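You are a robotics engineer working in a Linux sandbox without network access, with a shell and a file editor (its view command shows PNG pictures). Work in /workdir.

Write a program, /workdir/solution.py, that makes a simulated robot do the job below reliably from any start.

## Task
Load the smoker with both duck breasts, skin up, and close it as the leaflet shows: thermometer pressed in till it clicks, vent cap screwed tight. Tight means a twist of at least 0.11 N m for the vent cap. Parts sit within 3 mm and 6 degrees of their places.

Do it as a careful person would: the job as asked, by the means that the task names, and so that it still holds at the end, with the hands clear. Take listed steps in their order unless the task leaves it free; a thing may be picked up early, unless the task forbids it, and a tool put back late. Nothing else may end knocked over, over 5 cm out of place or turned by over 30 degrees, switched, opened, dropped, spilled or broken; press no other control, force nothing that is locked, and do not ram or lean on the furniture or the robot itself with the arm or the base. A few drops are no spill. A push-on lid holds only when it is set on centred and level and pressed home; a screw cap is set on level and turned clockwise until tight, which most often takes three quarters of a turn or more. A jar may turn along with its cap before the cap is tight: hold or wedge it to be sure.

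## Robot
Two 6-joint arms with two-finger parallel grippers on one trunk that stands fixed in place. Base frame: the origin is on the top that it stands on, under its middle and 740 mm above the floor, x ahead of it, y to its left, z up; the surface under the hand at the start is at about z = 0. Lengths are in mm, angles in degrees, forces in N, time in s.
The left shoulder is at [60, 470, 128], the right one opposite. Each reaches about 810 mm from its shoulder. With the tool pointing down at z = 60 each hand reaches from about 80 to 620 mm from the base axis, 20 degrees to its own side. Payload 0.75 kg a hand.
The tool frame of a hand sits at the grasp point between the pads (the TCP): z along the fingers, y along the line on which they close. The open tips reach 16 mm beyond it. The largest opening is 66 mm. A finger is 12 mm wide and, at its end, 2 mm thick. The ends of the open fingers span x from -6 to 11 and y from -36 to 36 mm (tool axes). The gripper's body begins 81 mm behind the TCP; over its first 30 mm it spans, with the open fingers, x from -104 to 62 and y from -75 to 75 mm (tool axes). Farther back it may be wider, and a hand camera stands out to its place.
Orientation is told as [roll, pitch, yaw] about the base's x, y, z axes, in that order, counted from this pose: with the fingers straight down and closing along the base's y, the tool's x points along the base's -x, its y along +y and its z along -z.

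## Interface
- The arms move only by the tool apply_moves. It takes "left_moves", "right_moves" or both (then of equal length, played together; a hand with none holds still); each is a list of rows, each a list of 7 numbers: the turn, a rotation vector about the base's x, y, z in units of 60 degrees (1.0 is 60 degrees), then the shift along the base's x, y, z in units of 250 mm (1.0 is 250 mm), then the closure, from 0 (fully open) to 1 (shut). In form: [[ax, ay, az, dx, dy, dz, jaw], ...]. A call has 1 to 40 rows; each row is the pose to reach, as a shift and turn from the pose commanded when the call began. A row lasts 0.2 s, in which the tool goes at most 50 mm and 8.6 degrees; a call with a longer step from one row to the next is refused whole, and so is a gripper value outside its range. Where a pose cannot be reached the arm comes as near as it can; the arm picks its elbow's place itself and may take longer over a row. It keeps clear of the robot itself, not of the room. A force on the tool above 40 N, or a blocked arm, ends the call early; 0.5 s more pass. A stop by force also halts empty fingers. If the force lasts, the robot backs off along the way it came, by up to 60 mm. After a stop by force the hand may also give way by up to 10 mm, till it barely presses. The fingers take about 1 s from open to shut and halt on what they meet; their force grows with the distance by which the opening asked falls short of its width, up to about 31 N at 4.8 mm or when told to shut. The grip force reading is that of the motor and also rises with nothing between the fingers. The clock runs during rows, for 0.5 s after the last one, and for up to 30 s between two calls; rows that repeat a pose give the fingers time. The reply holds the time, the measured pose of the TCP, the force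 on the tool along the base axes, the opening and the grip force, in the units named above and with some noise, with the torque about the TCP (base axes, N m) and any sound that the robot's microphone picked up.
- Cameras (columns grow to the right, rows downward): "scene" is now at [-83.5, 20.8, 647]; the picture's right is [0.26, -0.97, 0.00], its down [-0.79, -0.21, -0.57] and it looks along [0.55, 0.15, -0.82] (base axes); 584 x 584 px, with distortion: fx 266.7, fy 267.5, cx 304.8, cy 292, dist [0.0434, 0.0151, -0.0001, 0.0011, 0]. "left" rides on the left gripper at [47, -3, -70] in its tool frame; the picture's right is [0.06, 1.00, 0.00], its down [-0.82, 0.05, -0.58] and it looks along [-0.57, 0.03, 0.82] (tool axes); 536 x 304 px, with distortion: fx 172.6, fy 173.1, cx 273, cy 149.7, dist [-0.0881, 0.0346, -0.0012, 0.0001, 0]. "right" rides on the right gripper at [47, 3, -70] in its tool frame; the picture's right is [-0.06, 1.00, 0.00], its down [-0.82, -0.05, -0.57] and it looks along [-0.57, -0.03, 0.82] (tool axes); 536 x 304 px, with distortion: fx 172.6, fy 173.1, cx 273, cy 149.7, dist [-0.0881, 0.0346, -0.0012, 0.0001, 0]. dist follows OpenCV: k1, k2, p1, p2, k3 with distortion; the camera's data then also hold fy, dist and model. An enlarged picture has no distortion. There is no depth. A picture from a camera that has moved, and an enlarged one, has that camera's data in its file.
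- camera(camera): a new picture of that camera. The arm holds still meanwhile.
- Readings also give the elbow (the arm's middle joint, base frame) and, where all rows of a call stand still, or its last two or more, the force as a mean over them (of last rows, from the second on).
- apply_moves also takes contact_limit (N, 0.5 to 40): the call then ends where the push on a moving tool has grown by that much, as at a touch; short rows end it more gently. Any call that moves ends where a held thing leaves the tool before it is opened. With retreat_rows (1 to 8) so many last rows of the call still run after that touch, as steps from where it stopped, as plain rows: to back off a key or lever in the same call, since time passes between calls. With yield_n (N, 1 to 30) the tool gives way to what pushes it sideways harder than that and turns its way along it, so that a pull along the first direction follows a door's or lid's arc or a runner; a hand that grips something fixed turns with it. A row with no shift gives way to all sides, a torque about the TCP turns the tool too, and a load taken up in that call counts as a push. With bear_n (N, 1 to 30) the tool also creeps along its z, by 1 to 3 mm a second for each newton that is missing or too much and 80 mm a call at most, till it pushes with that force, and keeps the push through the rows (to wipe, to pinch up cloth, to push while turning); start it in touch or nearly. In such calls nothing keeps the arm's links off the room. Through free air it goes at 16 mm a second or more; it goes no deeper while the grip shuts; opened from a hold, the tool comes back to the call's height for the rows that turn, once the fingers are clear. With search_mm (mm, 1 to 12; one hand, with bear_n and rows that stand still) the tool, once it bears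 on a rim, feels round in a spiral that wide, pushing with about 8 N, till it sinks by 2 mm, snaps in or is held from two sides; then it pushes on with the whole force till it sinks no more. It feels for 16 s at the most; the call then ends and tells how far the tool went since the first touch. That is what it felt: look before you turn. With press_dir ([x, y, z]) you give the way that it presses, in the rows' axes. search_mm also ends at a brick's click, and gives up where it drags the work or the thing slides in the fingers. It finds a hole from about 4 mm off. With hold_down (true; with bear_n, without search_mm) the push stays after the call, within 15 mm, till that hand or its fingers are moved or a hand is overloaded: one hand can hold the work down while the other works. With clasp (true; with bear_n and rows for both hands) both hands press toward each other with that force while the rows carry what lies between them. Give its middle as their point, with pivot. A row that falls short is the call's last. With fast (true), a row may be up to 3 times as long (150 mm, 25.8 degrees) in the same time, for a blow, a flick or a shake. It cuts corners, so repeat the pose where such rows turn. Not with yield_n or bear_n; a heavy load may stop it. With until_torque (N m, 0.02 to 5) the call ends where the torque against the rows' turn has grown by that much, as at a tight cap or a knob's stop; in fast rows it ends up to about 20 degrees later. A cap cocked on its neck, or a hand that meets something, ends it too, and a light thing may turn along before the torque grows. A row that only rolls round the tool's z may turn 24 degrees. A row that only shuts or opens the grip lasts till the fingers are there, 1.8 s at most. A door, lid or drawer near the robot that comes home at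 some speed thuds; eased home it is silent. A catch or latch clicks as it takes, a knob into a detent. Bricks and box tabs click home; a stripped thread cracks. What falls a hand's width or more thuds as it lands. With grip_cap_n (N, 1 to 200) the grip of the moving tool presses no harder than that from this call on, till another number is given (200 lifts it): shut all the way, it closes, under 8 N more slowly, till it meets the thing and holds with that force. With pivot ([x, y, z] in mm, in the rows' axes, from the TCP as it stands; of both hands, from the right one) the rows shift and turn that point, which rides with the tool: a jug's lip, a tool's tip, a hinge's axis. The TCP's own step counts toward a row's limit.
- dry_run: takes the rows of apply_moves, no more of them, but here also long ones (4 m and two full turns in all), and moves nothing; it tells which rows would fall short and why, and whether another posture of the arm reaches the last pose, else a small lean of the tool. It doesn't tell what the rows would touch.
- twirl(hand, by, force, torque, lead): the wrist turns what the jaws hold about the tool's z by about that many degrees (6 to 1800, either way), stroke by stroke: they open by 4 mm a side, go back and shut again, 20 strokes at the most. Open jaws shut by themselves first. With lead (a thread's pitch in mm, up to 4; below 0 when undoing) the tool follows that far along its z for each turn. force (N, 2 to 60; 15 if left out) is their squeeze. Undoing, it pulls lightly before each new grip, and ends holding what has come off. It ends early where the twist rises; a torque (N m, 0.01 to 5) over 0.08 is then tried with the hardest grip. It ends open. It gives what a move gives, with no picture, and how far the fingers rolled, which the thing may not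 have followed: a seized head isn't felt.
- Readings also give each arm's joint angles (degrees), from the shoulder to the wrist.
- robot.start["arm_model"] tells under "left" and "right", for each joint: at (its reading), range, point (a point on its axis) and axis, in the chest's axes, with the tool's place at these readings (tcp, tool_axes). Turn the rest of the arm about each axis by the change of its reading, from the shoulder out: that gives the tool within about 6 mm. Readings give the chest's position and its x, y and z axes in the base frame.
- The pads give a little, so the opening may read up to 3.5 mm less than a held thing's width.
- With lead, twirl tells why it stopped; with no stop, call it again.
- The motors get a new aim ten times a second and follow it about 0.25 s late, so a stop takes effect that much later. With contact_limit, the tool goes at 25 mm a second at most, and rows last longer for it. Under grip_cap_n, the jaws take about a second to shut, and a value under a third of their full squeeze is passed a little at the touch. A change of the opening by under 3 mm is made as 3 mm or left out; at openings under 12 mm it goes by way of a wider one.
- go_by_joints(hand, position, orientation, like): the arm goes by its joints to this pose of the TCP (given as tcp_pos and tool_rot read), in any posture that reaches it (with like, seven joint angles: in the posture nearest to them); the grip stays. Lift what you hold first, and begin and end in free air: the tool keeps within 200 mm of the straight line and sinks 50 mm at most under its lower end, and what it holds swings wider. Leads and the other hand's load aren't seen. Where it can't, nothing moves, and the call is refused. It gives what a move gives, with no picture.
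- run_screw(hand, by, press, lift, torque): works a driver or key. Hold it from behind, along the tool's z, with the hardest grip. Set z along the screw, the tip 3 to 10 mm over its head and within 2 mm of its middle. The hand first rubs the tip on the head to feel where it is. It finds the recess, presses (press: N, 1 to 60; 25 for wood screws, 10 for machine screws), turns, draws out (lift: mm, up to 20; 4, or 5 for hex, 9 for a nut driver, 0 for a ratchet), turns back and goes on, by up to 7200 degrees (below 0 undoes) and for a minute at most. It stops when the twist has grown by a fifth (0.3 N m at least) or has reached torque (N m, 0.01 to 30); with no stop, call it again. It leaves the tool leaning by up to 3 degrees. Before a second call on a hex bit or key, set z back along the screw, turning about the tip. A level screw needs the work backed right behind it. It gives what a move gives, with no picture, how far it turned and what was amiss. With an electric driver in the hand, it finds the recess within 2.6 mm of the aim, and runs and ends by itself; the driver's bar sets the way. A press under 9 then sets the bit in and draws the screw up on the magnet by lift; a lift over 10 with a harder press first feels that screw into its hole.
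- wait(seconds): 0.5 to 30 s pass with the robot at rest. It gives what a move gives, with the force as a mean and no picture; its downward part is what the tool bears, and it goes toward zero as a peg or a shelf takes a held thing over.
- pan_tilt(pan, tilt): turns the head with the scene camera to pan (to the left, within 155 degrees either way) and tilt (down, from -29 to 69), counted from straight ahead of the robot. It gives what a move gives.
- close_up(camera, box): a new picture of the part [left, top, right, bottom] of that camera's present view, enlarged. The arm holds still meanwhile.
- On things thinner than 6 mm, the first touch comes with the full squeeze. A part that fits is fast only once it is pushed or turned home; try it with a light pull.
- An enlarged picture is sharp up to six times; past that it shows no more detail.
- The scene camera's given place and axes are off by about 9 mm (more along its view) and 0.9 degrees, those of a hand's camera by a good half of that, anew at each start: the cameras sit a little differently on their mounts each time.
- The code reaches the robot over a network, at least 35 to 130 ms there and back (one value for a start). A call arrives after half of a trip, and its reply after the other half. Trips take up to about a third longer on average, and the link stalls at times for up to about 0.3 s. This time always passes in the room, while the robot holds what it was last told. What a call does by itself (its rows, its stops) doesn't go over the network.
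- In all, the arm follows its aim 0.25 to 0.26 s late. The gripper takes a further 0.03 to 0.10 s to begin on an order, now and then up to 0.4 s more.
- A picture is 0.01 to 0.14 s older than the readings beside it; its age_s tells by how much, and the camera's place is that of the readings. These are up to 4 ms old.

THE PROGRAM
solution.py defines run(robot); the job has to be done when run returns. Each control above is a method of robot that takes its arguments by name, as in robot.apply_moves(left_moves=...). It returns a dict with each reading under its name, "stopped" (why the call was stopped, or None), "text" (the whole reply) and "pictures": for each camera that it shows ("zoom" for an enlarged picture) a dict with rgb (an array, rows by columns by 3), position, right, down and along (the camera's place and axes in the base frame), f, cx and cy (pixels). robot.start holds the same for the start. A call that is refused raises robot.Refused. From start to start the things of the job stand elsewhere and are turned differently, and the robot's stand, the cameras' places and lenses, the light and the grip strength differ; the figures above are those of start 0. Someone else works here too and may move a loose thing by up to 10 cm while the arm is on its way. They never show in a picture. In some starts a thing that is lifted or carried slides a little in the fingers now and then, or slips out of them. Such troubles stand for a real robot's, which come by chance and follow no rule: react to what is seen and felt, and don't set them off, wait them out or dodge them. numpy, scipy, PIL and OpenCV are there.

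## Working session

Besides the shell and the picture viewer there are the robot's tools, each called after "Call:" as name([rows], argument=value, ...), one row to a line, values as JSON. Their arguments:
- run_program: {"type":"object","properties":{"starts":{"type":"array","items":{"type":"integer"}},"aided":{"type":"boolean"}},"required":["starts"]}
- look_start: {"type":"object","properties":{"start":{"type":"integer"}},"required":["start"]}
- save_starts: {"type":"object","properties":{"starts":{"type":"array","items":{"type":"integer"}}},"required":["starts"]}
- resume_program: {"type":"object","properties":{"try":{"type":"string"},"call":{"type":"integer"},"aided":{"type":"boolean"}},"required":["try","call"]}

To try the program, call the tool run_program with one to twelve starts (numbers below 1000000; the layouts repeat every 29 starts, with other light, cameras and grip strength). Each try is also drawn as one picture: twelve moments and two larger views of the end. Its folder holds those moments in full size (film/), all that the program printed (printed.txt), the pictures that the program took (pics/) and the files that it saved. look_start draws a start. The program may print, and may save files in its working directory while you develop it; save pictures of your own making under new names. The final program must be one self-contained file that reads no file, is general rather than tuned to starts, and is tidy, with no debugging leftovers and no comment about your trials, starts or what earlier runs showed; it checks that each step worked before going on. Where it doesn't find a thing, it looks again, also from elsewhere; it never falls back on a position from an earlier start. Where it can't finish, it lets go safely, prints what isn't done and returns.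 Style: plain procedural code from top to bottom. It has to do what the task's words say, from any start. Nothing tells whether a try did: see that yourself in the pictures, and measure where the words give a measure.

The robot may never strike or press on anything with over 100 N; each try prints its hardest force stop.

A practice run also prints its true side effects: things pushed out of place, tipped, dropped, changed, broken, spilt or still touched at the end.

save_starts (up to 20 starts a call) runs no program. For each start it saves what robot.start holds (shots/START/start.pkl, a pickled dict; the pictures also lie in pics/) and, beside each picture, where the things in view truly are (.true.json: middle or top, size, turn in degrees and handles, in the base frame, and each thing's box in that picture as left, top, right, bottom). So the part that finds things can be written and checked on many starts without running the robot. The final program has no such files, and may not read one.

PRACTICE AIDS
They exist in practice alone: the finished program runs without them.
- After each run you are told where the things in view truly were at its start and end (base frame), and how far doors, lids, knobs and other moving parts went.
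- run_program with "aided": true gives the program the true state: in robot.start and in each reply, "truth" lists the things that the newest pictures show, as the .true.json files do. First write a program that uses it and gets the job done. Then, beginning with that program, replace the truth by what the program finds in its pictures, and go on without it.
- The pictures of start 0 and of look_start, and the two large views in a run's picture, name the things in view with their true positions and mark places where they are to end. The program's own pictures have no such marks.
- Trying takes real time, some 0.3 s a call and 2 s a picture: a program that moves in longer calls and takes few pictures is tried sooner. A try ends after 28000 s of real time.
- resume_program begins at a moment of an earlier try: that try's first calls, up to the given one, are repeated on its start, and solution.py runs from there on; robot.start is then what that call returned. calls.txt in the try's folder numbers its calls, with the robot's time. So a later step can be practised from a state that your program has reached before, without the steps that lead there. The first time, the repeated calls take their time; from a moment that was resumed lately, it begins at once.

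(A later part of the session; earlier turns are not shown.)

```bash
cd /workdir; cat dev/src/65_search.py
```

```text
# ---------------------------------------------------------------- searching

SEARCH_ORDER = ('lid', 'tray', 'rack', 'duck1', 'duck2', 'cup', 'cap', 'puck', 'thermometer')
PAN_SLACK = [10, 10, 0.3, 0.15, 0.15, 3]
TABLE_AREAS = np.array(list(itertools.product((80, 280, 480), range(-600, 601, 200), [20.0])))
LEAST_WORTH = {'cup': 0.42, 'puck': 0.25, 'cap': 0.3, 'thermometer': 0.22}


def level_at(name, point):
    """The height at which a part would rest at a point."""
    carrier, _, z = SEATS[kind_of(name)]
    return BOARD / 2 if off_pan(point) > 0 else z if carrier == 'pan' else 98


def adopt(name, camera, worth, T):
    """Believe a match if it is good enough."""
    if worth < LEAST_WORTH.get(name, 0.4):
        return False
    if name == 'puck' and T[2, 2] < 0.5 * T[0, 2]:
        T = flipped(name, T)
    set_part(name, T, FALLEN_SLACK if name in state['fallen'] else slack(kind_of(name)) + [8, 8, 0, 0, 0, 0])
    look(camera, name)
    return True


def best_match(matches):
    return max(matches, key=lambda match: match[0])


def seat_match(name, pictures, camera):
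    """The worth and the pose of the best match for a part in its seat."""
    loose = name == 'thermometer'
    starts = [(0, where(SEATS[kind_of(name)][0]) @ seat @ shift(z=10 * loose)) for seat in seats(name)[:4]]
    worth, T = best_pose(name, pictures, camera, starts, np.array([2, 2, 2 + 5 * loose, 2, 2, 2]))
    return worth + 0.03, T


def fallen_matches(name, pictures, point):
    """Matches for a part that fell: round the point where it was lost, wherever the table has changed, and in the pan."""
    areas = [(point, 150)] + [(place, 40) for place in changed_places(pictures, state['before']) if name in ROUND]
    middle = where('pan')[:3, 3]
    matches = [hunt(name, pictures, 'scene', [place], radius, former=state['before']) for place, radius in areas]
    return matches + [detect(name, pictures, 'scene', [other for other in SMALL if other != 'cup'], level_at(name, middle), middle, 200)]


def find_pan(pictures, camera):
    """Find the pan, with all that is in it, in pictures from one place."""
    top = 'lid' if 'lid' in state['fitted'] else 'pan'
    former = where('pan') if 'pan' in state['poses'] else None
    near = () if former is None else (former[:3, 3], 280)
    worth, T = detect(top, pictures, camera, ['leaflet'], SEATS['lid'][2] * (top == 'lid'), *near)
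    if worth < 0.3:
        return False
    yaw = 0 if former is None else yaw_of(former)
    set_part('pan', shift(*T[:2, 3]) @ turn(z=yaw + (yaw_of(T) - yaw + 90) % 180 - 90), PAN_SLACK)
    if look(camera, 'pan')[0]:
        return True
    if former is None:
        del state['poses']['pan'], state['parent']['pan']
    else:
        set_part('pan', former, PAN_SLACK)
    return False


def locate_pan(pictures):
    """Make sure where the pan stands: from the head, or else from a hand high over the table."""
    if 'pan' in state['poses'] and look('scene', 'pan')[0] or find_pan(pictures, 'scene'):
        return True
    for y in (150, -50):
        hand = vantage('pan', np.array([340, y, 0]), 280)
        found = hand and find_pan([snap(hand)], hand)
        if hand:
            park(hand)
        if found:
            return True
    return False


def take_stock(suspect=None):
    """Look over the whole table for the pan, for the suspect part and for those that aren't where they were."""
    for hand in HANDS:
        park(hand)
    pictures = survey()
    if not locate_pan(pictures):
        return False
    if 'leaflet' not in state['fixtures']:
        map_table(pictures)
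    loose = [name for name in SEARCH_ORDER if name not in state['fitted'] and not holder(name)]
    lost = [name for name in loose if name == suspect or name not in state['poses'] or look('scene', name)[0] is False]
    last = {name: (where(name), centre(name)) for name in lost if name in state['poses']}
    for name in last:
        del state['poses'][name], state['parent'][name]
    for name in lost:
        matches = [detect(name, pictures, 'scene', [*state['poses'], 'leaflet'])]
        if name == suspect and name in last:
            matches += [best_pose(name, pictures, 'scene', [(0, last[name][0])], slack(kind_of(name))),
                        seat_match(name, pictures, 'scene')]
            if name in state['fallen'] or best_match(matches)[0] < 0.58:
                state['fallen'].add(name)
                matches += fallen_matches(name, pictures, last[name][1])
        if name in SMALL and best_match(matches)[0] < 0.42:
            worth, T = hunt(name, pictures, 'scene', TABLE_AREAS, 110, [*state['poses'], 'leaflet'])
            matches.append((worth - 0.05, T))
        if not adopt(name, 'scene', *best_match(matches)) and name in last:
            set_part(name, last[name][0], slack(kind_of(name)))
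    if 'holder' not in state['fixtures'] and 'thermometer' in state['poses']:
        worth, T = detect('holder', pictures, 'scene', [*state['poses'], 'leaflet'], BOARD)
        state['fixtures']['holder'] = SOLIDS['holder'], shift(*(T if worth > 0.5 else where('thermometer'))[:2, 3], BOARD)
    return True


def vantage(name, point, height):
    """Take the best placed hand to where its camera sees a point at a slant. Gives that hand."""
    marks, options = point + BALL * [20, 20, 4], []
    screens = [(SOLIDS[kind_of(other)], inv(where(other))) for other in state['poses'] if other != name]
    for hand, azimuth, lean in itertools.product(HANDS, range(0, 360, 20), (0, -15, 15, -30, 30)):
        T = shift(*point) @ turn(z=azimuth) @ turn(y=lean) @ DOWN @ shift(0.63 * height, 0, -height)
        cost = strain(hand, T) + norm(point - SHOULDER[hand]) / 150 + (lean / 15) ** 2
        if cost < np.inf and not load_of(hand):
            eye = (T @ state['mount'][hand])[:3, 3]
            unseen = sum(hidden(solids, carry(view, eye), carry(view, marks)).mean() for solids, view in screens)
            options.append((cost + 20 * unseen, hand, T))
    for _, hand, T in sorted(options, key=lambda option: option[0]):
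        if clearance(hand, gripper_cloud(66), [T]) > 15:
            make_room(hand)
            arrived = travel(hand, T)
            set_jaw(hand, 66)
            return hand if arrived else None
    return None


def inspect(name, point, height=90):
    """Look for a part round a point with a hand's camera, and learn how it lies."""
    kind, hand = kind_of(name), vantage(name, point, height)
    if hand is None:
        return False
    if name in state['fallen'] and name in state['poses'] and kind not in ROUND and look(hand, name)[0]:
        return True
    for margin in (1.2 * height, 30):
        pictures, radius = [snap_around(hand, point[None], size_of(kind) + margin)], size_of(kind) + margin + 10
        matches = [detect(name, pictures, hand, ['duck1', 'duck2'] * (kind == 'duck'), level_at(name, point), point, radius)]
        if name in state['fallen'] and kind in ROUND:
            matches.append(hunt(name, pictures, hand, [point], min(margin, 70)))
        worth, T = best_match(matches)
        if T is None:
            return False
        point = carry(T, middle_of(kind))
    return adopt(name, hand, worth, T)


def locate(name):
    """Make sure where a loose part lies, and if it is lost look for it all round the pan."""
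    if name in state['poses']:
        plain = kind_of(name) not in ROUND and name not in state['fallen'] and state['setbacks'] < 2
        place = centre(name)
        found = plain and look('scene', name)[0] or inspect(name, place, 90 if kind_of(name) in ROUND else 150)
        state['tried'].append(place)
        if found:
            return True
        del state['poses'][name], state['parent'][name]
    pan = where('pan')[:3, 3]
    for x, y in ((100, 190), (100, -190), (0, 0), (-150, 200), (-150, -200), (0, 420), (0, -420)):
        point = pan + [x, y, 10]
        if inspect(name, point + [0, 0, level_at(name, point)], 170):
            return kind_of(name) not in ROUND or inspect(name, centre(name))
    return False


def calibrate_arm(hand):
    """Learn an arm's errors from views of the pan."""
    middle = where('pan')[:3, 3]
    bearing = np.degrees(np.arctan2(*(middle - SHOULDER[hand])[1::-1]))
    for swing, height in ((0, 200), (60 * np.sign(bearing), 170)):
        if not (travel(hand, shift(*middle[:2], height) @ turn(z=bearing - swing) @ shift(x=-30) @ DOWN) and look(hand, 'pan')[0]):
            return False
    return True
```

```bash
cd /workdir; cat dev/src/45_find.py; cat dev/src/90_run.py
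```

```text
# ---------------------------------------------------------------- finding parts

CELL = 2.0
GRID = np.stack(np.meshgrid(np.arange(-40, 720, CELL), np.arange(-720, 800, CELL), indexing='ij'), -1)
BOARD = 9.0
ROBOT_PARTS = [(True, 0, 0, 50, 50, 0, 700, 0),
               *[(True, 50, y, r, r, 0, top, 0) for y in (-470, 470) for r, top in ((110, 180), (95, 280))]]
# Per kind: the height and the outline of its rim, the step of the search in yaw, its colour and that one's weight.
RIMS = {'pan': (93, frame(119, 81.5, 0), 3, 'grey', 0.1), 'lid': (10, frame(120, 82.5, 0), 3, 'green', 1.0),
        'tray': (12, frame(112, 74.3, 0), 3, 'grey', 0.1), 'rack': (24, EDGES['rack'][:128], 3, 'grey', 0.0),
        'duck': (14, oval(27.5, 0, 64, b=61, power=2.3), 9, 'light', 0.6), 'cup': (15, oval(26.7, 0), 180, 'grey', 0.1),
        'puck': (19, oval(23.4, 0), 180, 'yellow', 0.6), 'cap': (16, oval(15.8, 0), 180, 'yellow', 0.6),
        'thermometer': (30, oval(22, 0), 180, 'white', 1.0), 'holder': (34, oval(13, 0), 180, 'light', 0.5)}
# Per kind: a colour, the points of the part that show it, how much of it is enough, and its weight.
MARKS = {'lid': ('red', oval(6.5, 17, 8, GROMMET), 0.7, 0.25), 'cup': ('grey', oval(14, 5, 12), 0.7, 0.25),
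         'puck': ('yellow', oval(16, 9.5, 24), 0.45, 0.45), 'cap': ('yellow', oval(12.5, 10, 16), 0.4, 0.45),
         'thermometer': ('steel', np.vstack([line((0, 0, 3), (0, 0, 35), 6), oval(14, 45, 12)]), 0.7, 0.35)}
LEANS = {'cup': 14, 'puck': 18, 'cap': 26}
SMALL = ('duck1', 'duck2', *ROUND)
FALLEN_SLACK = np.array([9.0, 9.0, 12.0, 7.0, 7.0, 4.0])


def survey():
    """Enlarged pictures of the whole table from the head."""
    lens = state['lens']['scene']
    ends = np.array([(x, y, z) for x, z in ((-10, 0), (620, 70)) for y in (-680, 780)])
    pixels = np.clip(project(lens, carry(inv(where('scene camera')), ends)), 0, lens['rgb'].shape[1::-1])
    size = 0.75 * lens['f']
    starts = [np.linspace(low, high - size, int((high - low) / (0.85 * size)) + 1) for low, high in zip(pixels.min(0), pixels.max(0))]
    return [snap('scene', [x, y, x + size, y + size]) for y in starts[1] for x in starts[0]]


def shade(image, colour):
    """How much of a colour there is in log colours."""
    r, g, b = np.moveaxis(image, -1, 0)
    glare = 0.2 * (g > np.log(268))
    ramps = {'grey': (0.25 - np.ptp(image, axis=-1)) / 0.15, 'green': (g - np.maximum(r, b) - 0.1) / 0.12,
             'yellow': (np.minimum(r, g) - b + glare - 0.26) / 0.2, 'blue': (b - np.maximum(r, g) - 0.1) / 0.1,
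             'red': (r - g - 0.3) / 0.3}
    ramps['steel'] = np.minimum(ramps['grey'], (g - 4.3) / 0.4)
    return np.clip(ramps[colour], 0, 1) if colour in ramps else g if colour == 'light' else image.min(-1)


def mosaic(pictures, camera, seen, cell, covers=()):
    """The pictures' log colours at a grid of points (camera frame), and where they show neither the robot, the towel nor the covers."""
    total, weight = np.zeros(seen.shape, np.float32), np.zeros(seen.shape[:2], np.float32)
    for picture in pictures:
        mask = robot_mask(picture, camera, covers)
        x, y = cv2.split(project(picture, seen).astype(np.float32))
        share = np.clip(np.minimum(np.minimum(x, mask.shape[1] - 1 - x), np.minimum(y, mask.shape[0] - 1 - y)), 0, 40)
        share *= (seen[..., 2] > 40) & (cv2.remap(mask, x, y, cv2.INTER_NEAREST) == FAR)
        image = cv2.remap(np.log(cv2.blur(picture['rgb'], (3, 3)).astype(np.float32) + 20), x, y, cv2.INTER_LINEAR)
        both = (share > 0) & (weight > 0)
        if both.sum() > 100:
            image += np.median(total[both] / weight[both, None] - image[both], 0)
        total += image * share[..., None]
        weight += share
    image = total / np.maximum(weight, 1e-6)[..., None]
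    towel = (shade(image, 'blue') > 0.5).astype(np.uint8)
    for operation, size in ((cv2.MORPH_OPEN, 6), (cv2.MORPH_CLOSE, 18)):
        towel = cv2.morphologyEx(towel, operation, np.ones((int(size / cell) | 1,) * 2, np.uint8))
    return image, (weight > 0) & (towel == 0)


def plan_view(pictures, camera, z, covers=()):
    """The mosaic of the pictures on the level z."""
    return mosaic(pictures, camera, carry(inv(where(camera + ' camera')), np.dstack([GRID, np.full(GRID.shape[:2], z)])), CELL, covers)


def edge_field(image, known, former=None):
    """The edges' directions as doubled angles, each as long as its edge is clear. Those of a former image are left out."""
    def slopes_of(layers):
        return cv2.Sobel(layers, -1, 0, 1, scale=1 / 8) + 1j * cv2.Sobel(layers, -1, 1, 0, scale=1 / 8)

    slopes = slopes_of(image)
    field = (slopes ** 2).mean(2) * cv2.erode(known.astype(np.uint8), np.ones((3, 3), np.uint8))
    if former is not None:
        field *= norm(slopes_of(image - former), axis=2) > 0.55 * norm(slopes, axis=2)
    return (np.dstack([field.real, field.imag]) / (abs(field) + 0.035 ** 2)[..., None]).astype(np.float32)


def peaks(scores, grid, spacing):
    """The five highest scores that are this far apart: (score, place, index)."""
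    found = []
    for _ in range(5):
        i = np.unravel_index(scores.argmax(), scores.shape)
        found.append((scores[i], grid[i], i))
        scores[norm(grid - grid[i], axis=2) < spacing] = -9
    return found


def sweep(kind, image, known):
    """The likeliest places of a kind's rim in a plan view: (score, x and y, yaw)."""
    _, rim, yaw_step, colour, emphasis = RIMS[kind]
    hue = shade(image, colour)
    layers = np.dstack([edge_field(image, known), np.where(known, hue, np.median(hue[known]))]).astype(np.float32)
    stride = 2 if yaw_step < 180 else 1
    layers, grid = cv2.GaussianBlur(layers, (0, 0), 0.6 * stride)[::stride, ::stride], GRID[::stride, ::stride]
    half = int((norm(rim[:, :2], axis=1).max() + 16) / CELL / stride)
    layers = cv2.copyMakeBorder(layers, *[half] * 4, cv2.BORDER_REPLICATE)
    best, yaws = np.full(grid.shape[:2], -9.0), np.zeros(grid.shape[:2])
    for yaw in range(0, 180, yaw_step):
        cells = np.round(carry(turn(z=yaw), rim[:, :3])[:, :2] / CELL / stride).astype(np.int32) + half
        across = -(carry(turn(z=yaw), rim[:, 3:6]) @ [1, 1j, 0]) ** 2
        stencil = np.zeros((2 * half + 1, 2 * half + 1, 3), np.float32)
        np.add.at(stencil, tuple(cells.T), np.c_[across.real, across.imag, 0 * across.real] / len(rim))
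        inside = cv2.fillConvexPoly(np.zeros(stencil.shape[:2], np.uint8), cv2.convexHull(cells[:, ::-1].copy()), 1)
        around = cv2.dilate(inside, np.ones((3, 3), np.uint8), iterations=6 // stride) - inside
        depth = cv2.distanceTransform(inside, cv2.DIST_L2, 3)
        stencil[..., 2] = emphasis * (depth / depth.sum() - around / around.sum())
        score = cv2.matchTemplate(layers, stencil, cv2.TM_CCORR)
        best, yaws = np.maximum(best, score), np.where(score > best, yaw, yaws)
    best[distance(ROBOT_PARTS, np.c_[grid.reshape(-1, 2), np.ones(best.size)]).reshape(best.shape) < 5] = -9
    return [(score, place, yaws[i]) for score, place, i in peaks(best, grid, 25)]


def attitudes(kind, yaw):
    """The ways in which a part may lie on a level top, with its rim's middle on the z axis: (pose, that middle's height)."""
    middle = 44.4 if kind == 'thermometer' else RIMS[kind][0]
    ways = [(turn(z=yaw + flip), middle) for flip in (0, 180)[:1 + (kind == 'lid')]]
    if kind in LEANS:
        ways += [(turn(z=azimuth) @ turn(y=LEANS[kind]), middle) for azimuth in range(0, 360, 72)]
    if kind == 'thermometer':
        ways += [(turn(y=180), 5.3)] + [(turn(z=azimuth) @ turn(y=61), 21.8) for azimuth in range(0, 360, 30)]
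    return [(way @ shift(z=-middle), height) for way, height in ways]


def slack(kind):
    """How little is known of a part's pose where it was first seen."""
    lean = {'pan': 0.15, 'lid': 2.5, 'tray': 2, 'rack': 2, 'duck': 4, 'holder': 0.5}.get(kind, 7)
    return np.array([5, 5, 4, lean, lean, 4 * (RIMS[kind][2] < 180) + 0.1])


def off_centre(picture, point):
    """By how many pixels a point (camera frame) lies outside a picture."""
    half = np.array(picture['rgb'].shape[1::-1]) / 2
    return (abs(project(picture, point) - half) - half).max()


def tint(colour, marks, pictures, screens, T):
    """How much of a colour the pictures show at some points of a part at T (camera frame)."""
    picture = min(pictures, key=lambda picture: off_centre(picture, carry(T, marks[:, :3].mean(0))))
    columns, rows = samples(picture, marks, (), screens, T)[1].round().astype(int).T
    return shade(np.log(picture['rgb'][rows, columns] + 20.0), colour).mean() if len(rows) else 0.35


def flipped(kind, T):
    return T @ shift(*2 * middle_of(kind)) @ turn(y=180)


def best_pose(name, pictures, camera, starts, spread):
    """Fit a part from each of these starts (bonus, pose). Gives the best fit's worth and pose."""
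    kind, view, results = kind_of(name), inv(where(camera + ' camera')), [(-np.inf, 0.0, None)]
    screens = screens_for(name, camera + ' camera')
    twins = [centre(other) for other in state['poses'] if other != name and kind_of(other) == kind]
    for picture in pictures:
        picture['mask'] = robot_mask(picture, camera)
    for bonus, T in starts:
        nearest = sorted(pictures, key=lambda picture: off_centre(picture, carry(view @ T, middle_of(kind))))
        views = [(picture, EDGES[kind]) for picture in nearest[:4 if RIMS[kind][2] < 9 else 1]]
        change, _, support = fit(views, view @ T, np.diag(spread), SOLIDS[kind], screens, ((True, 2.2), (True, 1.5), (False, 1.0)))
        worth = (support.sum() - 0.5 * change @ change) / (len(support) + 12) - 0.08 * (T[2, 2] < 0.99)
        T = T @ twist(spread * change)
        if kind in MARKS:
            colour, marks, enough, weight = MARKS[kind]
            worth -= weight * max(1 - tint(colour, marks, pictures, screens, view @ T) / enough, 0)
        if kind == 'duck' and (tint('red', oval(8, 12, 12, b=35), pictures, screens, view @ T) > 0.55) == (T[2, 2] > 0):
            T = flipped(kind, T)
        middle = carry(T, middle_of(kind))
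        worth -= 0.04 * sum(norm(along_sight(camera, middle, place[2]) - place) < 30 for place in state['tried'][-5:])
        if all(norm(along_sight(camera, middle, twin[2]) - twin) > 15 for twin in twins) and distance(ROBOT_PARTS, middle[None]) > 12:
            results.append((worth + bonus, worth, T))
    return max(results, key=lambda result: result[0])[1:]


def covers_for(names, camera):
    """Clouds of points on these known things, which are not to be mistaken for others."""
    eye = where(camera + ' camera')
    clouds = [carry(where(name), outline(EDGES[kind_of(name)], (inv(where(name)) @ eye)[:3, 3])[0])
              for name in names if name in state['poses']]
    fixtures = [state['fixtures'][name] for name in names if name in state['fixtures']]
    return clouds + [carry(T, np.vstack([corners(solid) for solid in solids])) for solids, T in fixtures]


def along_sight(camera, point, z):
    """The point at the height z that a camera sees in line with this one."""
    eye = where(camera + ' camera')[:3, 3]
    return eye + (point - eye) * (z - eye[2]) / (point[2] - eye[2])


def detect(name, pictures, camera, covered, level=BOARD / 2, middle=(0, 0), radius=2000):
    """The worth and the pose of the best match for a part that stands on a level top, in pictures from one place."""
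    kind = kind_of(name)
    z = RIMS[kind][0] + level
    image, known = plan_view(pictures, camera, z, covers_for([other for other in covered if other != name], camera))
    known &= norm(GRID - middle[:2], axis=2) < radius
    places = sweep(kind, image, known) if known.sum() > 200 else []
    starts = [(0.3 * score, shift(*along_sight(camera, np.r_[place, z], level + height)) @ way)
              for score, place, yaw in places if score > 0.6 * places[0][0] for way, height in attitudes(kind, yaw)]
    return best_pose(name, pictures, camera, starts, slack(kind) + [0, 0, 0, 1, 1, 0])


def facing(direction):
    """The least turn that takes the z axis to this direction."""
    x, y, z = direction
    return turn(*unit(np.array([-y, x, 0])) * np.degrees(np.arctan2(np.hypot(x, y), z)))


def tumbles(kind):
    """All the turns that a part may have after a fall."""
    step, steepest = (20, 90 if kind == 'puck' else 180) if kind in ROUND else (11, 45)
    leans = [turn(tilt * np.cos(azimuth), tilt * np.sin(azimuth)) for tilt in range(0, steepest + 1, step)
             for azimuth in np.linspace(0, 2 * np.pi, int(360 * np.sin(np.radians(tilt)) / step) + 1, endpoint=False)]
    return [lean @ turn(z=yaw) for lean in leans for yaw in np.arange(0, 180, 180 if kind in ROUND else 650 / size_of(kind))]


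def silhouettes(kind, pictures, camera, point, radius, covers, former):
    """For each way in which a part may lie near a point, where its edges match best: (score, pose)."""
    eye = where(camera + ' camera')
    ray, cell = carry(inv(eye), point), 1 + size_of(kind) / 45
    view, half = eye @ facing(ray), int((radius + size_of(kind)) / cell)
    steps = np.arange(-2 * half, 2 * half + 1) * cell / 2
    seen = carry(facing(ray), np.dstack([*np.meshgrid(steps, steps), np.full((len(steps), len(steps)), norm(ray))]))
    field = edge_field(*mosaic(pictures, camera, seen, cell / 2, covers), former and mosaic(former, camera, seen, cell / 2)[0])
    field = cv2.GaussianBlur(field, (0, 0), 1.3)[::2, ::2]
    lens = dict(rgb=field, f=norm(ray) / cell, cx=half, cy=half)
    for way, level in itertools.product(tumbles(kind), (0, 32, 64, 96) if off_pan(point) < radius else (0, 32)):
        way = way @ shift(*-middle_of(kind))
        height = level + BOARD / 2 - carry(way, EDGES[kind][:, :3])[:, 2].min()
        T = inv(view) @ shift(*along_sight(camera, point, height)) @ way
        _, pixels, normals = samples(lens, EDGES[kind][::1 + len(EDGES[kind]) // 200], SOLIDS[kind], (), T)
        if len(pixels) > 10 and height < 150:
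            cells, across = np.round(pixels).astype(int), (normals @ [1j, 1]) ** 2 * shares(pixels, 3 / cell)
            corner = cells.min(0)
            stencil = np.zeros((*np.ptp(cells, axis=0)[::-1] + 1, 2), np.float32)
            np.add.at(stencil, tuple((cells - corner).T[::-1]), np.c_[across.real, across.imag])
            _, score, _, place = cv2.minMaxLoc(cv2.matchTemplate(field, stencil, cv2.TM_CCORR))
            T = view @ facing(np.r_[place - corner, lens['f']]) @ T
            middle = carry(T, middle_of(kind))
            yield score / (len(pixels) + 20), shift(*along_sight(camera, middle, height) - middle) @ T


def hunt(name, pictures, camera, points, radius, covered=None, former=None):
    """The worth and the pose of the best match for a part near one of these points, however it lies."""
    kind, starts = kind_of(name), []
    covers = covers_for([other for other in covered or set(SMALL) - state['fitted'] if other != name], camera)
    matches = [match for point in points for match in silhouettes(kind, pictures, camera, point, radius, covers, former)]
    for score, T in sorted(matches, key=lambda match: -match[0]):
        if len(starts) < 11 + len(points) and all(sum(apart(T, other)) > 25 for _, other in starts):
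            starts.append((score, T))
    starts += [(score, T @ turn(z=180)) for score, T in starts if kind == 'lid']
    return best_pose(name, pictures, camera, starts, FALLEN_SLACK)


def changed_places(pictures, former):
    """The places at which the table differs most from the former pictures."""
    (image, known), (old, was_known) = (plan_view(views, 'scene', 20) for views in (pictures, former))
    known = cv2.erode((known & was_known & (GRID[..., 0] < 620)).astype(np.uint8), np.ones((15, 15), np.uint8))
    change = (image - old) * known[..., None]
    change = norm(cv2.blur(change, (3, 3)) - cv2.blur(np.clip(change, -0.12, 0.12), (101, 101)), axis=2) * known
    return [np.r_[place, 20] for share, place, _ in peaks(cv2.blur(np.float32(change > 0.22), (13, 13)), GRID, 55) if share > 0.3]


def map_table(pictures):
    """Note where the table is seen and where it is bare, and the leaflet, which leans back from its foot."""
    image, known = plan_view(pictures, 'scene', 0)
    warmth = cv2.blur(image[..., 0] - image[..., 1], (3, 3))
    state['seen'], state['bare'] = known, known & (warmth > 0.5 * np.median(warmth[known & (GRID[..., 0] < 200)]))
    image, known = plan_view(pictures, 'scene', 0, covers_for(['pan'], 'scene'))
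    white, far = shade(image, 'white') * (shade(image, 'grey') > 0), known & (GRID[..., 0] > 580)
    _, labels = cv2.connectedComponents((known & (white > np.percentile(white[far], 90) - 0.25)).astype(np.uint8))
    cells = GRID[labels == np.bincount(labels[far & (labels > 0)]).argmax()]
    foot = np.percentile(cells[:, 0], 1)
    ends = np.percentile(cells[cells[:, 0] < foot + 40, 1], [0, 100])
    steps = [block(45, max(np.ptp(ends) / 2, 210) + 5, z, z + 92, x=40 + z / 3) for z in (0, 92, 184)]
    state['fixtures']['leaflet'] = steps, shift(foot, ends.mean())


# ---------------------------------------------------------------- the job

FINISH = {'thermometer': press_thermometer, 'cap': tighten_cap}
NEIGHBOURS = {'rack': ('tray',), 'duck1': ('rack',), 'duck2': ('rack', 'duck1')}
RESTING_ON = {'tray': ('rack',), 'rack': ('duck2', 'duck1')}


def advance(name, aside=False):
    """Bring a part one leg nearer to its seat, or lay it aside. Tells whether that went as planned."""
    carrier, _, z = SEATS[kind_of(name)]
    if not holder(name):
        if not locate(name):
            return False
        leg = plan(name, aside)
        if leg is None and state['setbacks'] > 1:
            nudge(name)
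        if not (leg and take(name, *leg[:2])):
            return False
    leg = plan(name, aside) or plan(name, True)
    if leg is None:
        return False
    hand, grasp, goal, T = leg
    if not {'seat': put, 'table': set_down, 'hand': hand_over}[goal](name, T):
        if holds(name):
            state['failures'].append((hand, (where(carrier) @ T if goal == 'seat' else T) @ grasp))
        return False
    if goal != 'seat':
        return True
    let_go(name, carrier)
    T = inv(where(carrier)) @ where(name)
    loose = name == 'thermometer'
    set_part(name, where(carrier) @ shift(*T[:2, 3], z + 14 * loose) @ turn(z=yaw_of(T)), [2, 2, 2 + 2 * loose, 2, 2, 1.5], carrier)
    if seated(name, hand):
        state['fitted'].add(name)
    return name in state['fitted']


def recover(name):
    """After a leg that failed: get clear, and see where everything is now. Tells whether the pan was found."""
    hand = holder(name)
    state['setbacks'] += 1
    if holds(name):
        rise(hand, hover_height(name, where(name)))
    if holds(name) and travel(hand, shift(260, 0.88 * SHOULDER[hand][1], 200) @ shift(*-where(hand)[:3, 3]) @ where(hand)):
        anchor(hand, links(hand, state['q'][hand])[2])
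        loosen(name, [3, 0.3, 3, 1, 6, 2])
        look(hand, name)
    if hand and not holds(name):
        let_go(name)
        state['fallen'].add(name)
        T = where(name)
        set_part(name, shift(*T[:2, 3], level_at(name, T[:3, 3])) @ turn(z=yaw_of(T)), FALLEN_SLACK)
    return take_stock(name) or take_stock(name)


def install(name):
    """Get a part into its seat and, if it is the thermometer or the cap, make it fast there."""
    for hand in HANDS:
        park(hand)
    state.update(before=survey(), failures=[], tried=[], setbacks=0)
    for _ in range(14):
        if name not in state['fitted']:
            if advance(name):
                continue
        elif name not in FINISH or FINISH[name]():
            return True
        elif take_stock() and in_place(name, 2) is not False:
            continue
        state['fitted'].discard(name)
        if not recover(name):
            return False
        excess = min(0.2 * state['setbacks'] - 0.2, 0.6)
        if name in state['poses'] and not holder(name) and misfit(name)[0] < 8 and in_place(name, excess):
            set_part(name, where(name), [1, 1, 1, 1, 1, 1], SEATS[kind_of(name)][0])
            state['fitted'].add(name)
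    return False


def lay_aside(name):
    """Put a part on a free place of the table."""
    state['fitted'].discard(name)
    for _ in range(4):
        if advance(name, aside=True):
            return True
        recover(name)
    return False


def mend_contents(last):
    """If the last part shifted one next to it, take that one back, and take out what lies on it. Gives the parts to put in again."""
    for name in (name for name in NEIGHBOURS.get(last, ()) if name in state['fitted']):
        loosen(name, [1.5, 1.5, 0, 0, 0, 1])
        if in_place(name, 0.7) is False:
            removed = [other for other in RESTING_ON.get(name, ()) if other in state['fitted'] and lay_aside(other)]
            state['fitted'].discard(name)
            return [name, *reversed(removed)]
    return []


def prepare():
    """Get to know the cameras, the arms and the table."""
    for hand in HANDS:
        note_command(hand, state['q'][hand])
        anchor(hand, WAITING[hand])
    if not (all(calibrate_fingers(hand) or calibrate_fingers(hand) for hand in HANDS) and (take_stock() or take_stock())):
        return False
    for hand in HANDS:
        make_room(hand)
        if not (calibrate_arm(hand) or take_stock() and calibrate_arm(hand)):
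            return False
    return True


def clear_hands():
    """Lay down whatever is still held, and take both hands away."""
    for hand in HANDS:
        for name in load_of(hand):
            if not lay_aside(name) and holder(name):
                let_go(name)
        park(hand)


def run(robot):
    begin(robot)
    todo = list(PARTS[1:])
    try:
        for _ in range(20 if prepare() else 0):
            if not (todo and install(todo[0])):
                break
            todo = mend_contents(todo[0]) + todo[1:]
    except (robot.Refused, np.linalg.LinAlgError) as error:
        print('The work was broken off:', error)
    clear_hands()
    print('Not done: ' + ', '.join(todo) if todo else 'The smoker is loaded and closed.')
```

```bash
cd /workdir; cat dev/src/40_fit.py; cat dev/src/70_act.py
```

```text
# ---------------------------------------------------------------- fitting edges to pictures

FAR = 1e4


def project(picture, points):
    return points[..., :2] / np.maximum(points[..., 2:], 1) * picture['f'] + [picture['cx'], picture['cy']]


def gradients(picture):
    if 'gradients' not in picture:
        image = cv2.GaussianBlur(np.log(picture['rgb'].astype(np.float32) + 20), (0, 0), 0.9)
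        picture['gradients'] = cv2.Sobel(image, -1, 1, 0, scale=1 / 8), cv2.Sobel(image, -1, 0, 1, scale=1 / 8)
    return picture['gradients']


def robot_mask(picture, camera, covers=()):
    """For each pixel, from which depth on the robot or these clouds of points fill it."""
    mask, lumps = np.full(picture['rgb'].shape[:2], FAR, np.float32), list(covers)
    view = inv(where(camera + ' camera'))
    for hand in HANDS:
        tool = where(hand)
        width = state['reply'][hand + '_width']
        lumps += [carry(tool, finger) for finger in fingers(width) + fingers(width, CARRIAGE)]
        if hand != camera:
            elbow, wrist, _ = links(hand, state['q'][hand])
            bones = SHOULDER[hand] * [1, 1, 0], SHOULDER[hand], elbow[:3, 3], wrist[:3, 3], carry(tool, np.array([0, 0, -130]))
            lumps += [carry(tool, corners(solid)) for solid in GRIPPER]
            lumps += [np.vstack([a + BALL * r, b + BALL * r]) for a, b, r in zip(bones, bones[1:], (70, 45, 48, 48))]
    for points in sorted((carry(view, lump) for lump in lumps), key=lambda points: -points[:, 2].min()):
        ahead = points[points[:, 2] > 5]
        if len(ahead) > 2:
            cv2.fillConvexPoly(mask, cv2.convexHull(np.clip(project(picture, ahead), -2e4, 2e4).astype(np.int32)), points[:, 2].min())
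    return cv2.erode(mask, np.ones((7, 7), np.uint8))


def edge_candidates(picture, pixels, normals, reach):
    """The strongest edges across each sample: their offsets in pixels and their weights."""
    steps = np.arange(-reach - 1, reach + 2)
    tangents = normals[:, ::-1] * [1, -1]
    gx = gy = 0
    for side in (-2, 0, 2):
        grid = ((pixels + side * tangents)[:, None] + steps[:, None] * normals[:, None]).astype(np.float32)
        gx, gy = (g + cv2.remap(image, grid, None, cv2.INTER_LINEAR) / 3 for g, image in zip((gx, gy), gradients(picture)))
    across, along = (norm(gx * v[:, :1, None] + gy * v[:, 1:, None], axis=2) / 1.73 for v in (normals, tangents))
    a, b, c = across[:, :-2], across[:, 1:-1], across[:, 2:]
    strength = np.where((b > a) & (b >= c), np.maximum(b - 2 * along[:, 1:-1], 0), 0)
    offsets = steps[1:-1] + np.clip(0.5 * (a - c) / np.minimum(a - 2 * b + c, -1e-9), -0.5, 0.5)
    best = np.argsort(-strength, 1)[:, :8]
    strength = np.take_along_axis(strength, best, 1)
    return np.take_along_axis(offsets, best, 1), strength ** 2 / (strength ** 2 + 0.015 ** 2)


def guesses(slopes, offsets, weights, blur, start, count=600):
    """Likely pose changes, each grown from a few edges drawn at random."""
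    random, rows = state['random'], np.arange(count)
    mean, cover = np.tile(-start, (count, 1)), np.tile(np.eye(6), (count, 1, 1))
    odds = weights.max(1) + 1e-6
    for _ in range(10):
        i = random.choice(len(slopes), count, p=odds / odds.sum())
        gain = np.einsum('hab,hb->ha', cover, slopes[i])
        variance = (gain * slopes[i]).sum(1) + blur ** 2
        miss = offsets[i] - (slopes[i] * mean).sum(1, keepdims=True)
        merit = np.log(weights[i] + 1e-9) - 0.5 * miss ** 2 / variance[:, None] + random.gumbel(size=miss.shape)
        k = merit.argmax(1)
        trust = (merit[rows, k] > -3.5) / variance
        mean += gain * (miss[rows, k] * trust)[:, None]
        cover -= gain[:, :, None] * gain[:, None] * trust[:, None, None]
    some = slice(None, None, max(1, len(slopes) // 150))
    miss = offsets[some] - (mean @ slopes[some].T)[:, :, None]
    support = (weights[some] * np.exp(-0.5 * (miss / (1.5 * blur)) ** 2)).max(2).sum(1) * some.step
    return list(mean[np.argsort(((mean + start) ** 2).sum(1) - support)[:12]])


def polish(slopes, offsets, weights, blur, start, change):
    """Refine a pose change by weighted least squares: (merit, change, each sample's support, precision)."""
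    rows = np.arange(len(slopes))
    for _ in range(6):
        miss = offsets - (slopes @ change)[:, None]
        match = weights * np.exp(-0.5 * (miss / blur) ** 2)
        k = match.argmax(1)
        support = match[rows, k]
        pull = slopes.T * support / (2 * blur) ** 2
        precision = pull @ slopes + np.eye(6)
        change = change + np.linalg.solve(precision, pull @ miss[rows, k] - change - start)
    return support.sum() - ((change + start) ** 2).sum(), change, support, precision


def samples(picture, edges, solids, screens, T):
    """The edge samples of a thing at T (camera frame) that the picture shows: points, pixels and normals."""
    eye = inv(T)[:3, 3]
    points, along = outline(edges, eye)
    seen = carry(T, points)
    pixels = project(picture, seen)
    size = np.array(picture['rgb'].shape[1::-1])
    ok = (seen[:, 2] > 20) & (pixels > 3).all(1) & (pixels < size - 4).all(1) & ~hidden(solids, eye, points)
    for other_solids, other in screens:
        ok &= ~hidden(other_solids, inv(other)[:3, 3], carry(inv(other), seen))
    if 'mask' in picture:
        ok[ok] = picture['mask'][pixels[ok, 1].astype(int), pixels[ok, 0].astype(int)] > seen[ok, 2]
    tangents = unit(project(picture, carry(T, points[ok] + 0.2 * along[ok])) - pixels[ok])
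    return points[ok], pixels[ok], tangents[:, ::-1] * [-1, 1]


def shares(pixels, spacing):
    """Weights of samples, which are less where they crowd together in the picture. Their mean is one."""
    weights = 1 / np.exp(-((pixels[:, None] - pixels) ** 2).sum(2) / spacing ** 2).sum(1)
    return weights / weights.mean()


def fit(views, T, root, solids=(), screens=(), rounds=((True, 2.5), (True, 1.6), (False, 1.2), (False, 0.9))):
    """Fit a thing near T to views (picture, edges). Gives its change, that one's precision and each sample's support."""
    total, precision, support = np.zeros(6), np.eye(6), np.zeros(0)
    for wide, blur in rounds:
        now = T @ twist(root @ total)
        found = []
        for picture, edges in views:
            points, pixels, normals = samples(picture, edges, solids, screens, now)
            if len(points) >= 8:
                moved = [project(picture, carry(T @ twist(root @ (total + step)), points)) for step in np.eye(6) * 0.02]
                slopes = ((np.array(moved) - pixels) * normals).sum(2).T / 0.02
                scale = picture['f'] / carry(now, points)[:, 2:]
                grain = np.hypot(1, 0.22 * scale)
                reach = int(min(60, 2.5 * norm(slopes, axis=1).mean() * wide + 5 * grain.mean()))
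                offsets, weights = edge_candidates(picture, pixels, normals, reach)
                found.append((slopes / grain, offsets / grain, weights, shares(pixels, 3 * scale.mean())))
        if not found:
            return np.zeros(6), np.eye(6), np.zeros(0)
        *data, share = (np.concatenate(column) for column in zip(*found))
        trials = [np.zeros(6)] + (guesses(*data, blur, total) if wide else [])
        _, change, support, precision = max((polish(*data, blur, total, trial) for trial in trials), key=lambda result: result[0])
        total, support = total + change, support * share
    return total, precision, support


def snap(camera, box=None):
    """A new picture without distortion, of the whole view or a part of it."""
    height, width = state['lens'][camera]['rgb'].shape[:2]
    box = np.clip(box if box is not None else [0, 0, width, height], 0, [width, height] * 2)
    picture = dict(state['robot'].close_up(camera=camera, box=[int(v) for v in box])['pictures']['zoom'])
    if camera == 'scene':
        state['head'] = camera_pose(picture)
    return picture


def snap_around(camera, points, margin):
    """A picture that is enlarged round these points."""
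    lens = state['lens'][camera]
    size = np.array(lens['rgb'].shape[1::-1])
    seen = carry(inv(where(camera + ' camera')), (points[:, None] + BALL * margin).reshape(-1, 3))
    pixels = np.clip(project(lens, seen), 0, size)
    low, high = pixels.min(0), pixels.max(0)
    half = size / 2 * np.clip(((high - low) / size).max(), 1 / 6, 1)
    middle = np.clip((low + high) / 2, half, size - half)
    return snap(camera, np.r_[middle - half, middle + half])


def screens_for(name, viewer):
    """The other parts, which may hide this one. Held ones count as larger, since their places are less sure."""
    view = inv(where(viewer))
    return [(grown(SOLIDS[kind_of(other)], 2.5 * bool(holder(other))), view @ where(other)) for other in state['poses'] if other != name]


def measure(picture, camera, name):
    """Fit a part to a picture and believe the result if its edges are there. Gives None if it is out of sight."""
    viewer, kind = camera + ' camera', kind_of(name)
    if 'mask' not in picture:
        picture['mask'] = robot_mask(picture, camera)
    T, slope = relation(viewer, name)
    root = np.linalg.cholesky(slope @ state['cover'] @ slope.T + np.diag(FIT_NOISE ** 2))
    change, precision, support = fit([(picture, EDGES[kind])], T, root, SOLIDS[kind], screens_for(name, viewer))
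    tight = norm(root[:2]) < 2.5
    if len(support) < 10:
        return None
    if support.mean() < (0.35 if norm(change) < 1.3 and tight else 0.42) + 4 / len(support) or norm(change) > 5.5:
        return False if len(support) >= 30 else None
    learn(slope, root, change, precision)
    return True


def look(camera, *names):
    """Look at parts with a camera, and tell for each whether it is about where it was expected."""
    picture = snap_around(camera, np.vstack([carry(where(name), EDGES[kind_of(name)][::4, :3]) for name in names]), 18)
    answers = []
    for name in names:
        seen = measure(picture, camera, name)
        if seen is False:
            cover = state['cover'].copy()
            loosen(name, [4, 0.3, 4, 1, 9, 3] if holder(name) else [5, 5, 0, 0, 0, 3] if name == 'pan' else [5, 5, 3, 3, 3, 4])
            seen = measure(picture, camera, name)
            if not (seen or holder(name)):
                state['cover'] = cover
        answers.append(seen)
    return answers


def measure_fingers(hand, views):
    T, slope = relation(hand + ' camera', hand)
    root = np.linalg.cholesky(slope @ state['cover'] @ slope.T + np.diag(FIT_NOISE ** 2) / 4)
    change, precision, support = fit(views, T, root, rounds=((True, 4), (True, 2.5), (True, 1.5), (False, 1.2), (False, 0.9)))
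    if support.mean() < 0.6:
        return False
    learn(slope, root, change, precision)
    return True


# ---------------------------------------------------------------- taking and putting

# Per kind: the heights over its seat of the last pause and of the release.
LOWERING = {'cup': (9, -0.5), 'puck': (14, -0.5), 'tray': (5, 1), 'rack': (5, 1), 'duck': (7, 2),
            'lid': (11, -0.5), 'cap': (12, -0.5), 'thermometer': (36, 20)}
# Per kind: how far it may seem to be off its seat, sideways, upward and by angle.
LIMITS = {'cup': (3.5, 3, 5), 'puck': (4, 5, 7), 'tray': (2.0, 2.8, 4), 'rack': (2.2, 2.8, 4), 'duck': (2.2, 4, 4),
          'lid': (3, 2.2, 1.3), 'cap': (2.5, 3, 5), 'thermometer': (2.5, 23.5, 10)}
UNGUIDED = ('tray', 'rack', 'duck')


def calibrate_fingers(hand):
    """Find the hand camera's place from the fingers' edges."""
    views = []
    for width in (26, 66):
        edges = finger_edges(set_jaw(hand, width))
        views += [(snap(hand, box), edges) for box in (None, (170, 90, 375, 207))]
    state['mount'][hand] = inv(read_pose(state['reply'], hand)) @ camera_pose(views[-1][0])
    return measure_fingers(hand, views)


def holds(name):
    """Whether the jaws' opening shows that the part is still in them."""
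    hand = holder(name)
    if hand is None or state['drive'][hand]['emptied']:
        return False
    width = grip_of(name, state['poses'][name])[0]
    return max(width - 6, 1.2) < state['reply'][hand + '_width'] < width + 3


def close_in(name, hand, grasp):
    """Bring the open fingers round a part under the hand's camera. Fails if the part isn't there any more."""
    make_room(hand)
    if not travel(hand, where(name) @ grasp @ shift(z=-70)):
        return False
    set_jaw(hand, grip_of(name, grasp)[2])
    if not (look(hand, name)[0] or holder(name) and look('scene', name)[0]):
        return False
    for _ in range(3):
        goal = where(name) @ grasp @ shift(z=-32)
        align(hand, goal, 1.5, 1.5)
        loosen(name, [1, 1, 0.3, 0.3, 0.3, 1])
        if apart(where(hand), goal)[0] > 8 or look(hand, name)[0] is False:
            return False
        miss = apart(where(hand), where(name) @ grasp @ shift(z=-32))[0]
        if miss < 2.5:
            break
    if miss > 5 or not glide(hand, where(name) @ grasp, step=12, free=False):
        return False
    look(hand, name)
    goal = where(name) @ grasp
    if apart(where(hand), goal)[0] > 1.5:
        align(hand, shift(z=where(hand)[2, 3] - goal[2, 3]) @ goal, 1.2, 2.5)
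    return apart(where(hand), goal)[0] < 6


def back_off(hand, length):
    glide(hand, within_reach(hand, where(hand) @ shift(z=-length)), step=14)


def take(name, hand, grasp):
    """Grip a part and lift it, or take it over from the other hand."""
    giver, lift, near = holder(name), hover_height(name, where(name)), close_in(name, hand, grasp)
    width, squeeze, opening, _ = grip_of(name, grasp)
    if not near or not max(width - 6, 1.2) < set_jaw(hand, 0, grip_cap_n=squeeze) < width + 3:
        state['failures'].append((hand, where(name) @ grasp))
        set_jaw(hand, opening, grip_cap_n=200)
        back_off(hand, 50)
        return False
    state['drive'][hand]['emptied'] = False
    state['fallen'].discard(name)
    state['tried'].clear()
    set_part(name, where(name), [1.2, 1.2, 1.0, 2, 2.5, 2], hand)
    expect_load(hand, WEIGHTS[kind_of(name)])
    if giver:
        set_jaw(giver, state['reply'][giver + '_width'] + 24, grip_cap_n=200)
        back_off(giver, 60)
        park(giver)
    else:
        rise(hand, lift)
    if holds(name):
        look(hand, name)
    return holds(name)


def nudge(name):
    """Push a part that can't be gripped where it lies away from the pan's wall, with the shut fingertips."""
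    body, middle, cloud, options = carry(where(name), EDGES[kind_of(name)][::3, :3]), centre(name), gripper_cloud(0), []
    stroke, wall = 55 if off_pan(middle) > 0 else 25, pan_wall(shift(*middle))
    for azimuth in range(0, 360, 20):
        push = stroke * turn(z=azimuth)[:3, 0]
        room = clearance(None, np.c_[body, 0 * body[:, 0]], [shift(*share * push + [0, 0, 4]) for share in (0, 0.5, 1)], [name], [wall])
        merit = abs(off_pan(middle + push)) / 4 + 8 * state['bare'][cells_of(body + push)].mean()
        behind = middle + push / stroke * (((body - middle) @ push).min() / stroke - 7)
        for hand, roll, lean, spin in itertools.product(HANDS, (0, -18, 18), (0, 15, 30), range(0, 360, 90)):
            T = shift(*behind) @ turn(z=azimuth) @ turn(roll, lean) @ turn(z=spin) @ DOWN @ shift(-3, 0, -13)
            path = [T @ shift(z=-60), T, shift(*push) @ T, shift(*push) @ T @ shift(z=-60)]
            if room.min() > min(room[0], 1) - 1:
                cost = max(strain(hand, pose) for pose in path) + (tilt_of(T @ DOWN) / 20) ** 2 + blame(hand, T) - merit
                options.append((cost, hand, path, push))
    for cost, hand, path, push in sorted(options, key=lambda option: option[0]):
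        if cost < np.inf and clearance(hand, cloud, path, [name], [wall]).min() > 0:
            state['failures'].append((hand, path[1]))
            make_room(hand)
            if travel(hand, path[0]) and look(hand, name)[0] is not False:
                set_jaw(hand, 0)
                if glide(hand, path[1], step=12) and glide(hand, path[2], step=6, free=False):
                    set_part(name, shift(*push) @ where(name), FALLEN_SLACK)
                state['fallen'].add(name)
                back_off(hand, 60)
            return


def offset(name, target):
    """How far a part is from its target: sideways, upward and by angle."""
    T = inv(target) @ where(name)
    return norm(T[:2, 3]), T[2, 3], tilt_of(T) if kind_of(name) in ROUND else apart(target, where(name))[1]


def misfit(name):
    """The offset of a part from its nearest seat, or the larger one from its place on the part beneath."""
    offsets = []
    for share in (0, 1):
        targets = [where(SEATS[kind_of(name)][0]) @ seat for seat in seats(name, share)]
        offsets.append(offset(name, min(targets, key=lambda target: sum(apart(target, where(name))))))
    return np.max(offsets, 0)


def rise(hand, height):
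    glide(hand, within_reach(hand, shift(z=height) @ where(hand)), step=14)


def let_go(name, carrier=None):
    hand, opening = holder(name), grip_of(name, state['poses'][name])[3]
    set_part(name, where(name), [2, 2, 2, 2, 2, 1.5], carrier)
    set_jaw(hand, opening, grip_cap_n=200)
    rise(hand, max(hover_height(name, where(name)), 40))


def set_down(name, T):
    """Lay a held part on the table."""
    hand = holder(name)
    for lift in (35, 10, LOWERING[kind_of(name)][1] if kind_of(name) in UNGUIDED else 0):
        goal = shift(z=lift) @ T @ inv(state['poses'][name])
        if not ((travel(hand, goal) if lift > 20 else glide(hand, goal, step=8, free=lift > 5)) and holds(name)):
            return False
        if lift > 5:
            loosen(name, [0.6, 0.1, 0.6, 0.2, 1.2, 0.4])
            look(hand, name)
            look('scene', name)
    let_go(name)
    set_part(name, shift(*where(name)[:2, 3], T[2, 3]) @ shift(*-T[:3, 3]) @ T, slack(kind_of(name)))
    return True


def hand_over(name, T):
    """Offer a held part at a pose in the air, and take it there with the other hand."""
    giver = holder(name)
    make_room(giver)
    if not (travel(giver, T @ inv(state['poses'][name])) and holds(name)):
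        return False
    look(giver, name)
    look('scene', name)
    leg = plan(name, taker=HANDS[giver == 'left'])
    return leg is not None and take(name, *leg[:2])


def watch(name, carrier):
    """Look at a held part and at its carrier. Tells whether both are about where they were expected."""
    loosen(name, [0.6, 0.1, 0.6, 0.2, 1.2, 0.4])
    answers = list(zip(look(holder(name), name, carrier), look('scene', name, carrier)))
    return all(any(pair) for pair in answers)


def steer(name, carrier, seat, lift, near):
    """Bring a held part to this height over its seat, which is given in the carrier's frame."""
    hand = holder(name)
    for _ in range(5):
        goal = shift(z=lift) @ where(carrier) @ seat @ inv(state['poses'][name])
        align(hand, goal, near * 0.7, 1.5 if kind_of(name) in ROUND else 0.8, state['poses'][name][:3, 3])
        if not (holds(name) and watch(name, carrier)):
            return False
        side, up, angle = offset(name, where(carrier) @ seat)
        if side < near and abs(up - lift) < 2 * near and angle < 2:
            break
    return side < 2 * near


def put(name, seat):
    """Lower a held part on to its seat."""
    hand, carrier, (pause, release) = holder(name), SEATS[kind_of(name)][0], LOWERING[kind_of(name)]

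    def goal(lift):
        return shift(z=lift) @ where(carrier) @ seat @ inv(state['poses'][name])

    hover = hover_height(name, where(carrier) @ seat)
    make_room(hand)
    if not (travel(hand, goal(hover)) and holds(name) and watch(name, carrier) and steer(name, carrier, seat, hover, 1.6)):
        return False
    for _ in range(4):
        if not (glide(hand, goal(pause), step=12) and steer(name, carrier, seat, pause, 0.9)):
            return False
        if kind_of(name) in UNGUIDED:
            return steer(name, carrier, seat, release, 0.9)
        for sway in (0, 1.5, 2.5):
            bottom = goal(release - sway)
            round_about = [shift(sway * np.cos(a), sway * np.sin(a)) @ bottom for a in np.arange(14) * np.pi / 6 if sway]
            move(hand, straight(where(hand), bottom) + round_about + [bottom] * bool(sway), step=6, free=False)
            if not (holds(name) and watch(name, carrier)):
                return False
            side, up, _ = offset(name, where(carrier) @ seat)
            if (np.array([side, up]) < LIMITS[name][:2]).all():
                return True
            if side > 3.5:
                break
    return False


def in_place(name, excess=0.0):
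    """Look at a part from the head, and tell whether it is within its limits; None if it is out of sight."""
    kind = kind_of(name)
    carrier, _, z = SEATS[kind]
    seen = look('scene', carrier, name)[1]
    if kind in UNGUIDED and abs(misfit(name)[1]) < 4.5 and tilt_of(where(name)) < 6:
        assume_level(name, carrier, z)
        loosen(name, [1.5, 1.5, 0, 0, 0, 1])
        look('scene', carrier, name)
    within = (misfit(name) - [excess, 0, 0] < LIMITS[kind]).all() and misfit(name)[1] > -6
    return seen if within else False


def seated(name, hand):
    """Look at a part that was put in, first with this hand's camera, and tell whether it sits in its place."""
    set_jaw(hand, 66)
    near = look(hand, SEATS[kind_of(name)][0], name)[1]
    park(hand)
    far = in_place(name)
    return bool(far or near and (misfit(name) < LIMITS[kind_of(name)]).all())
```

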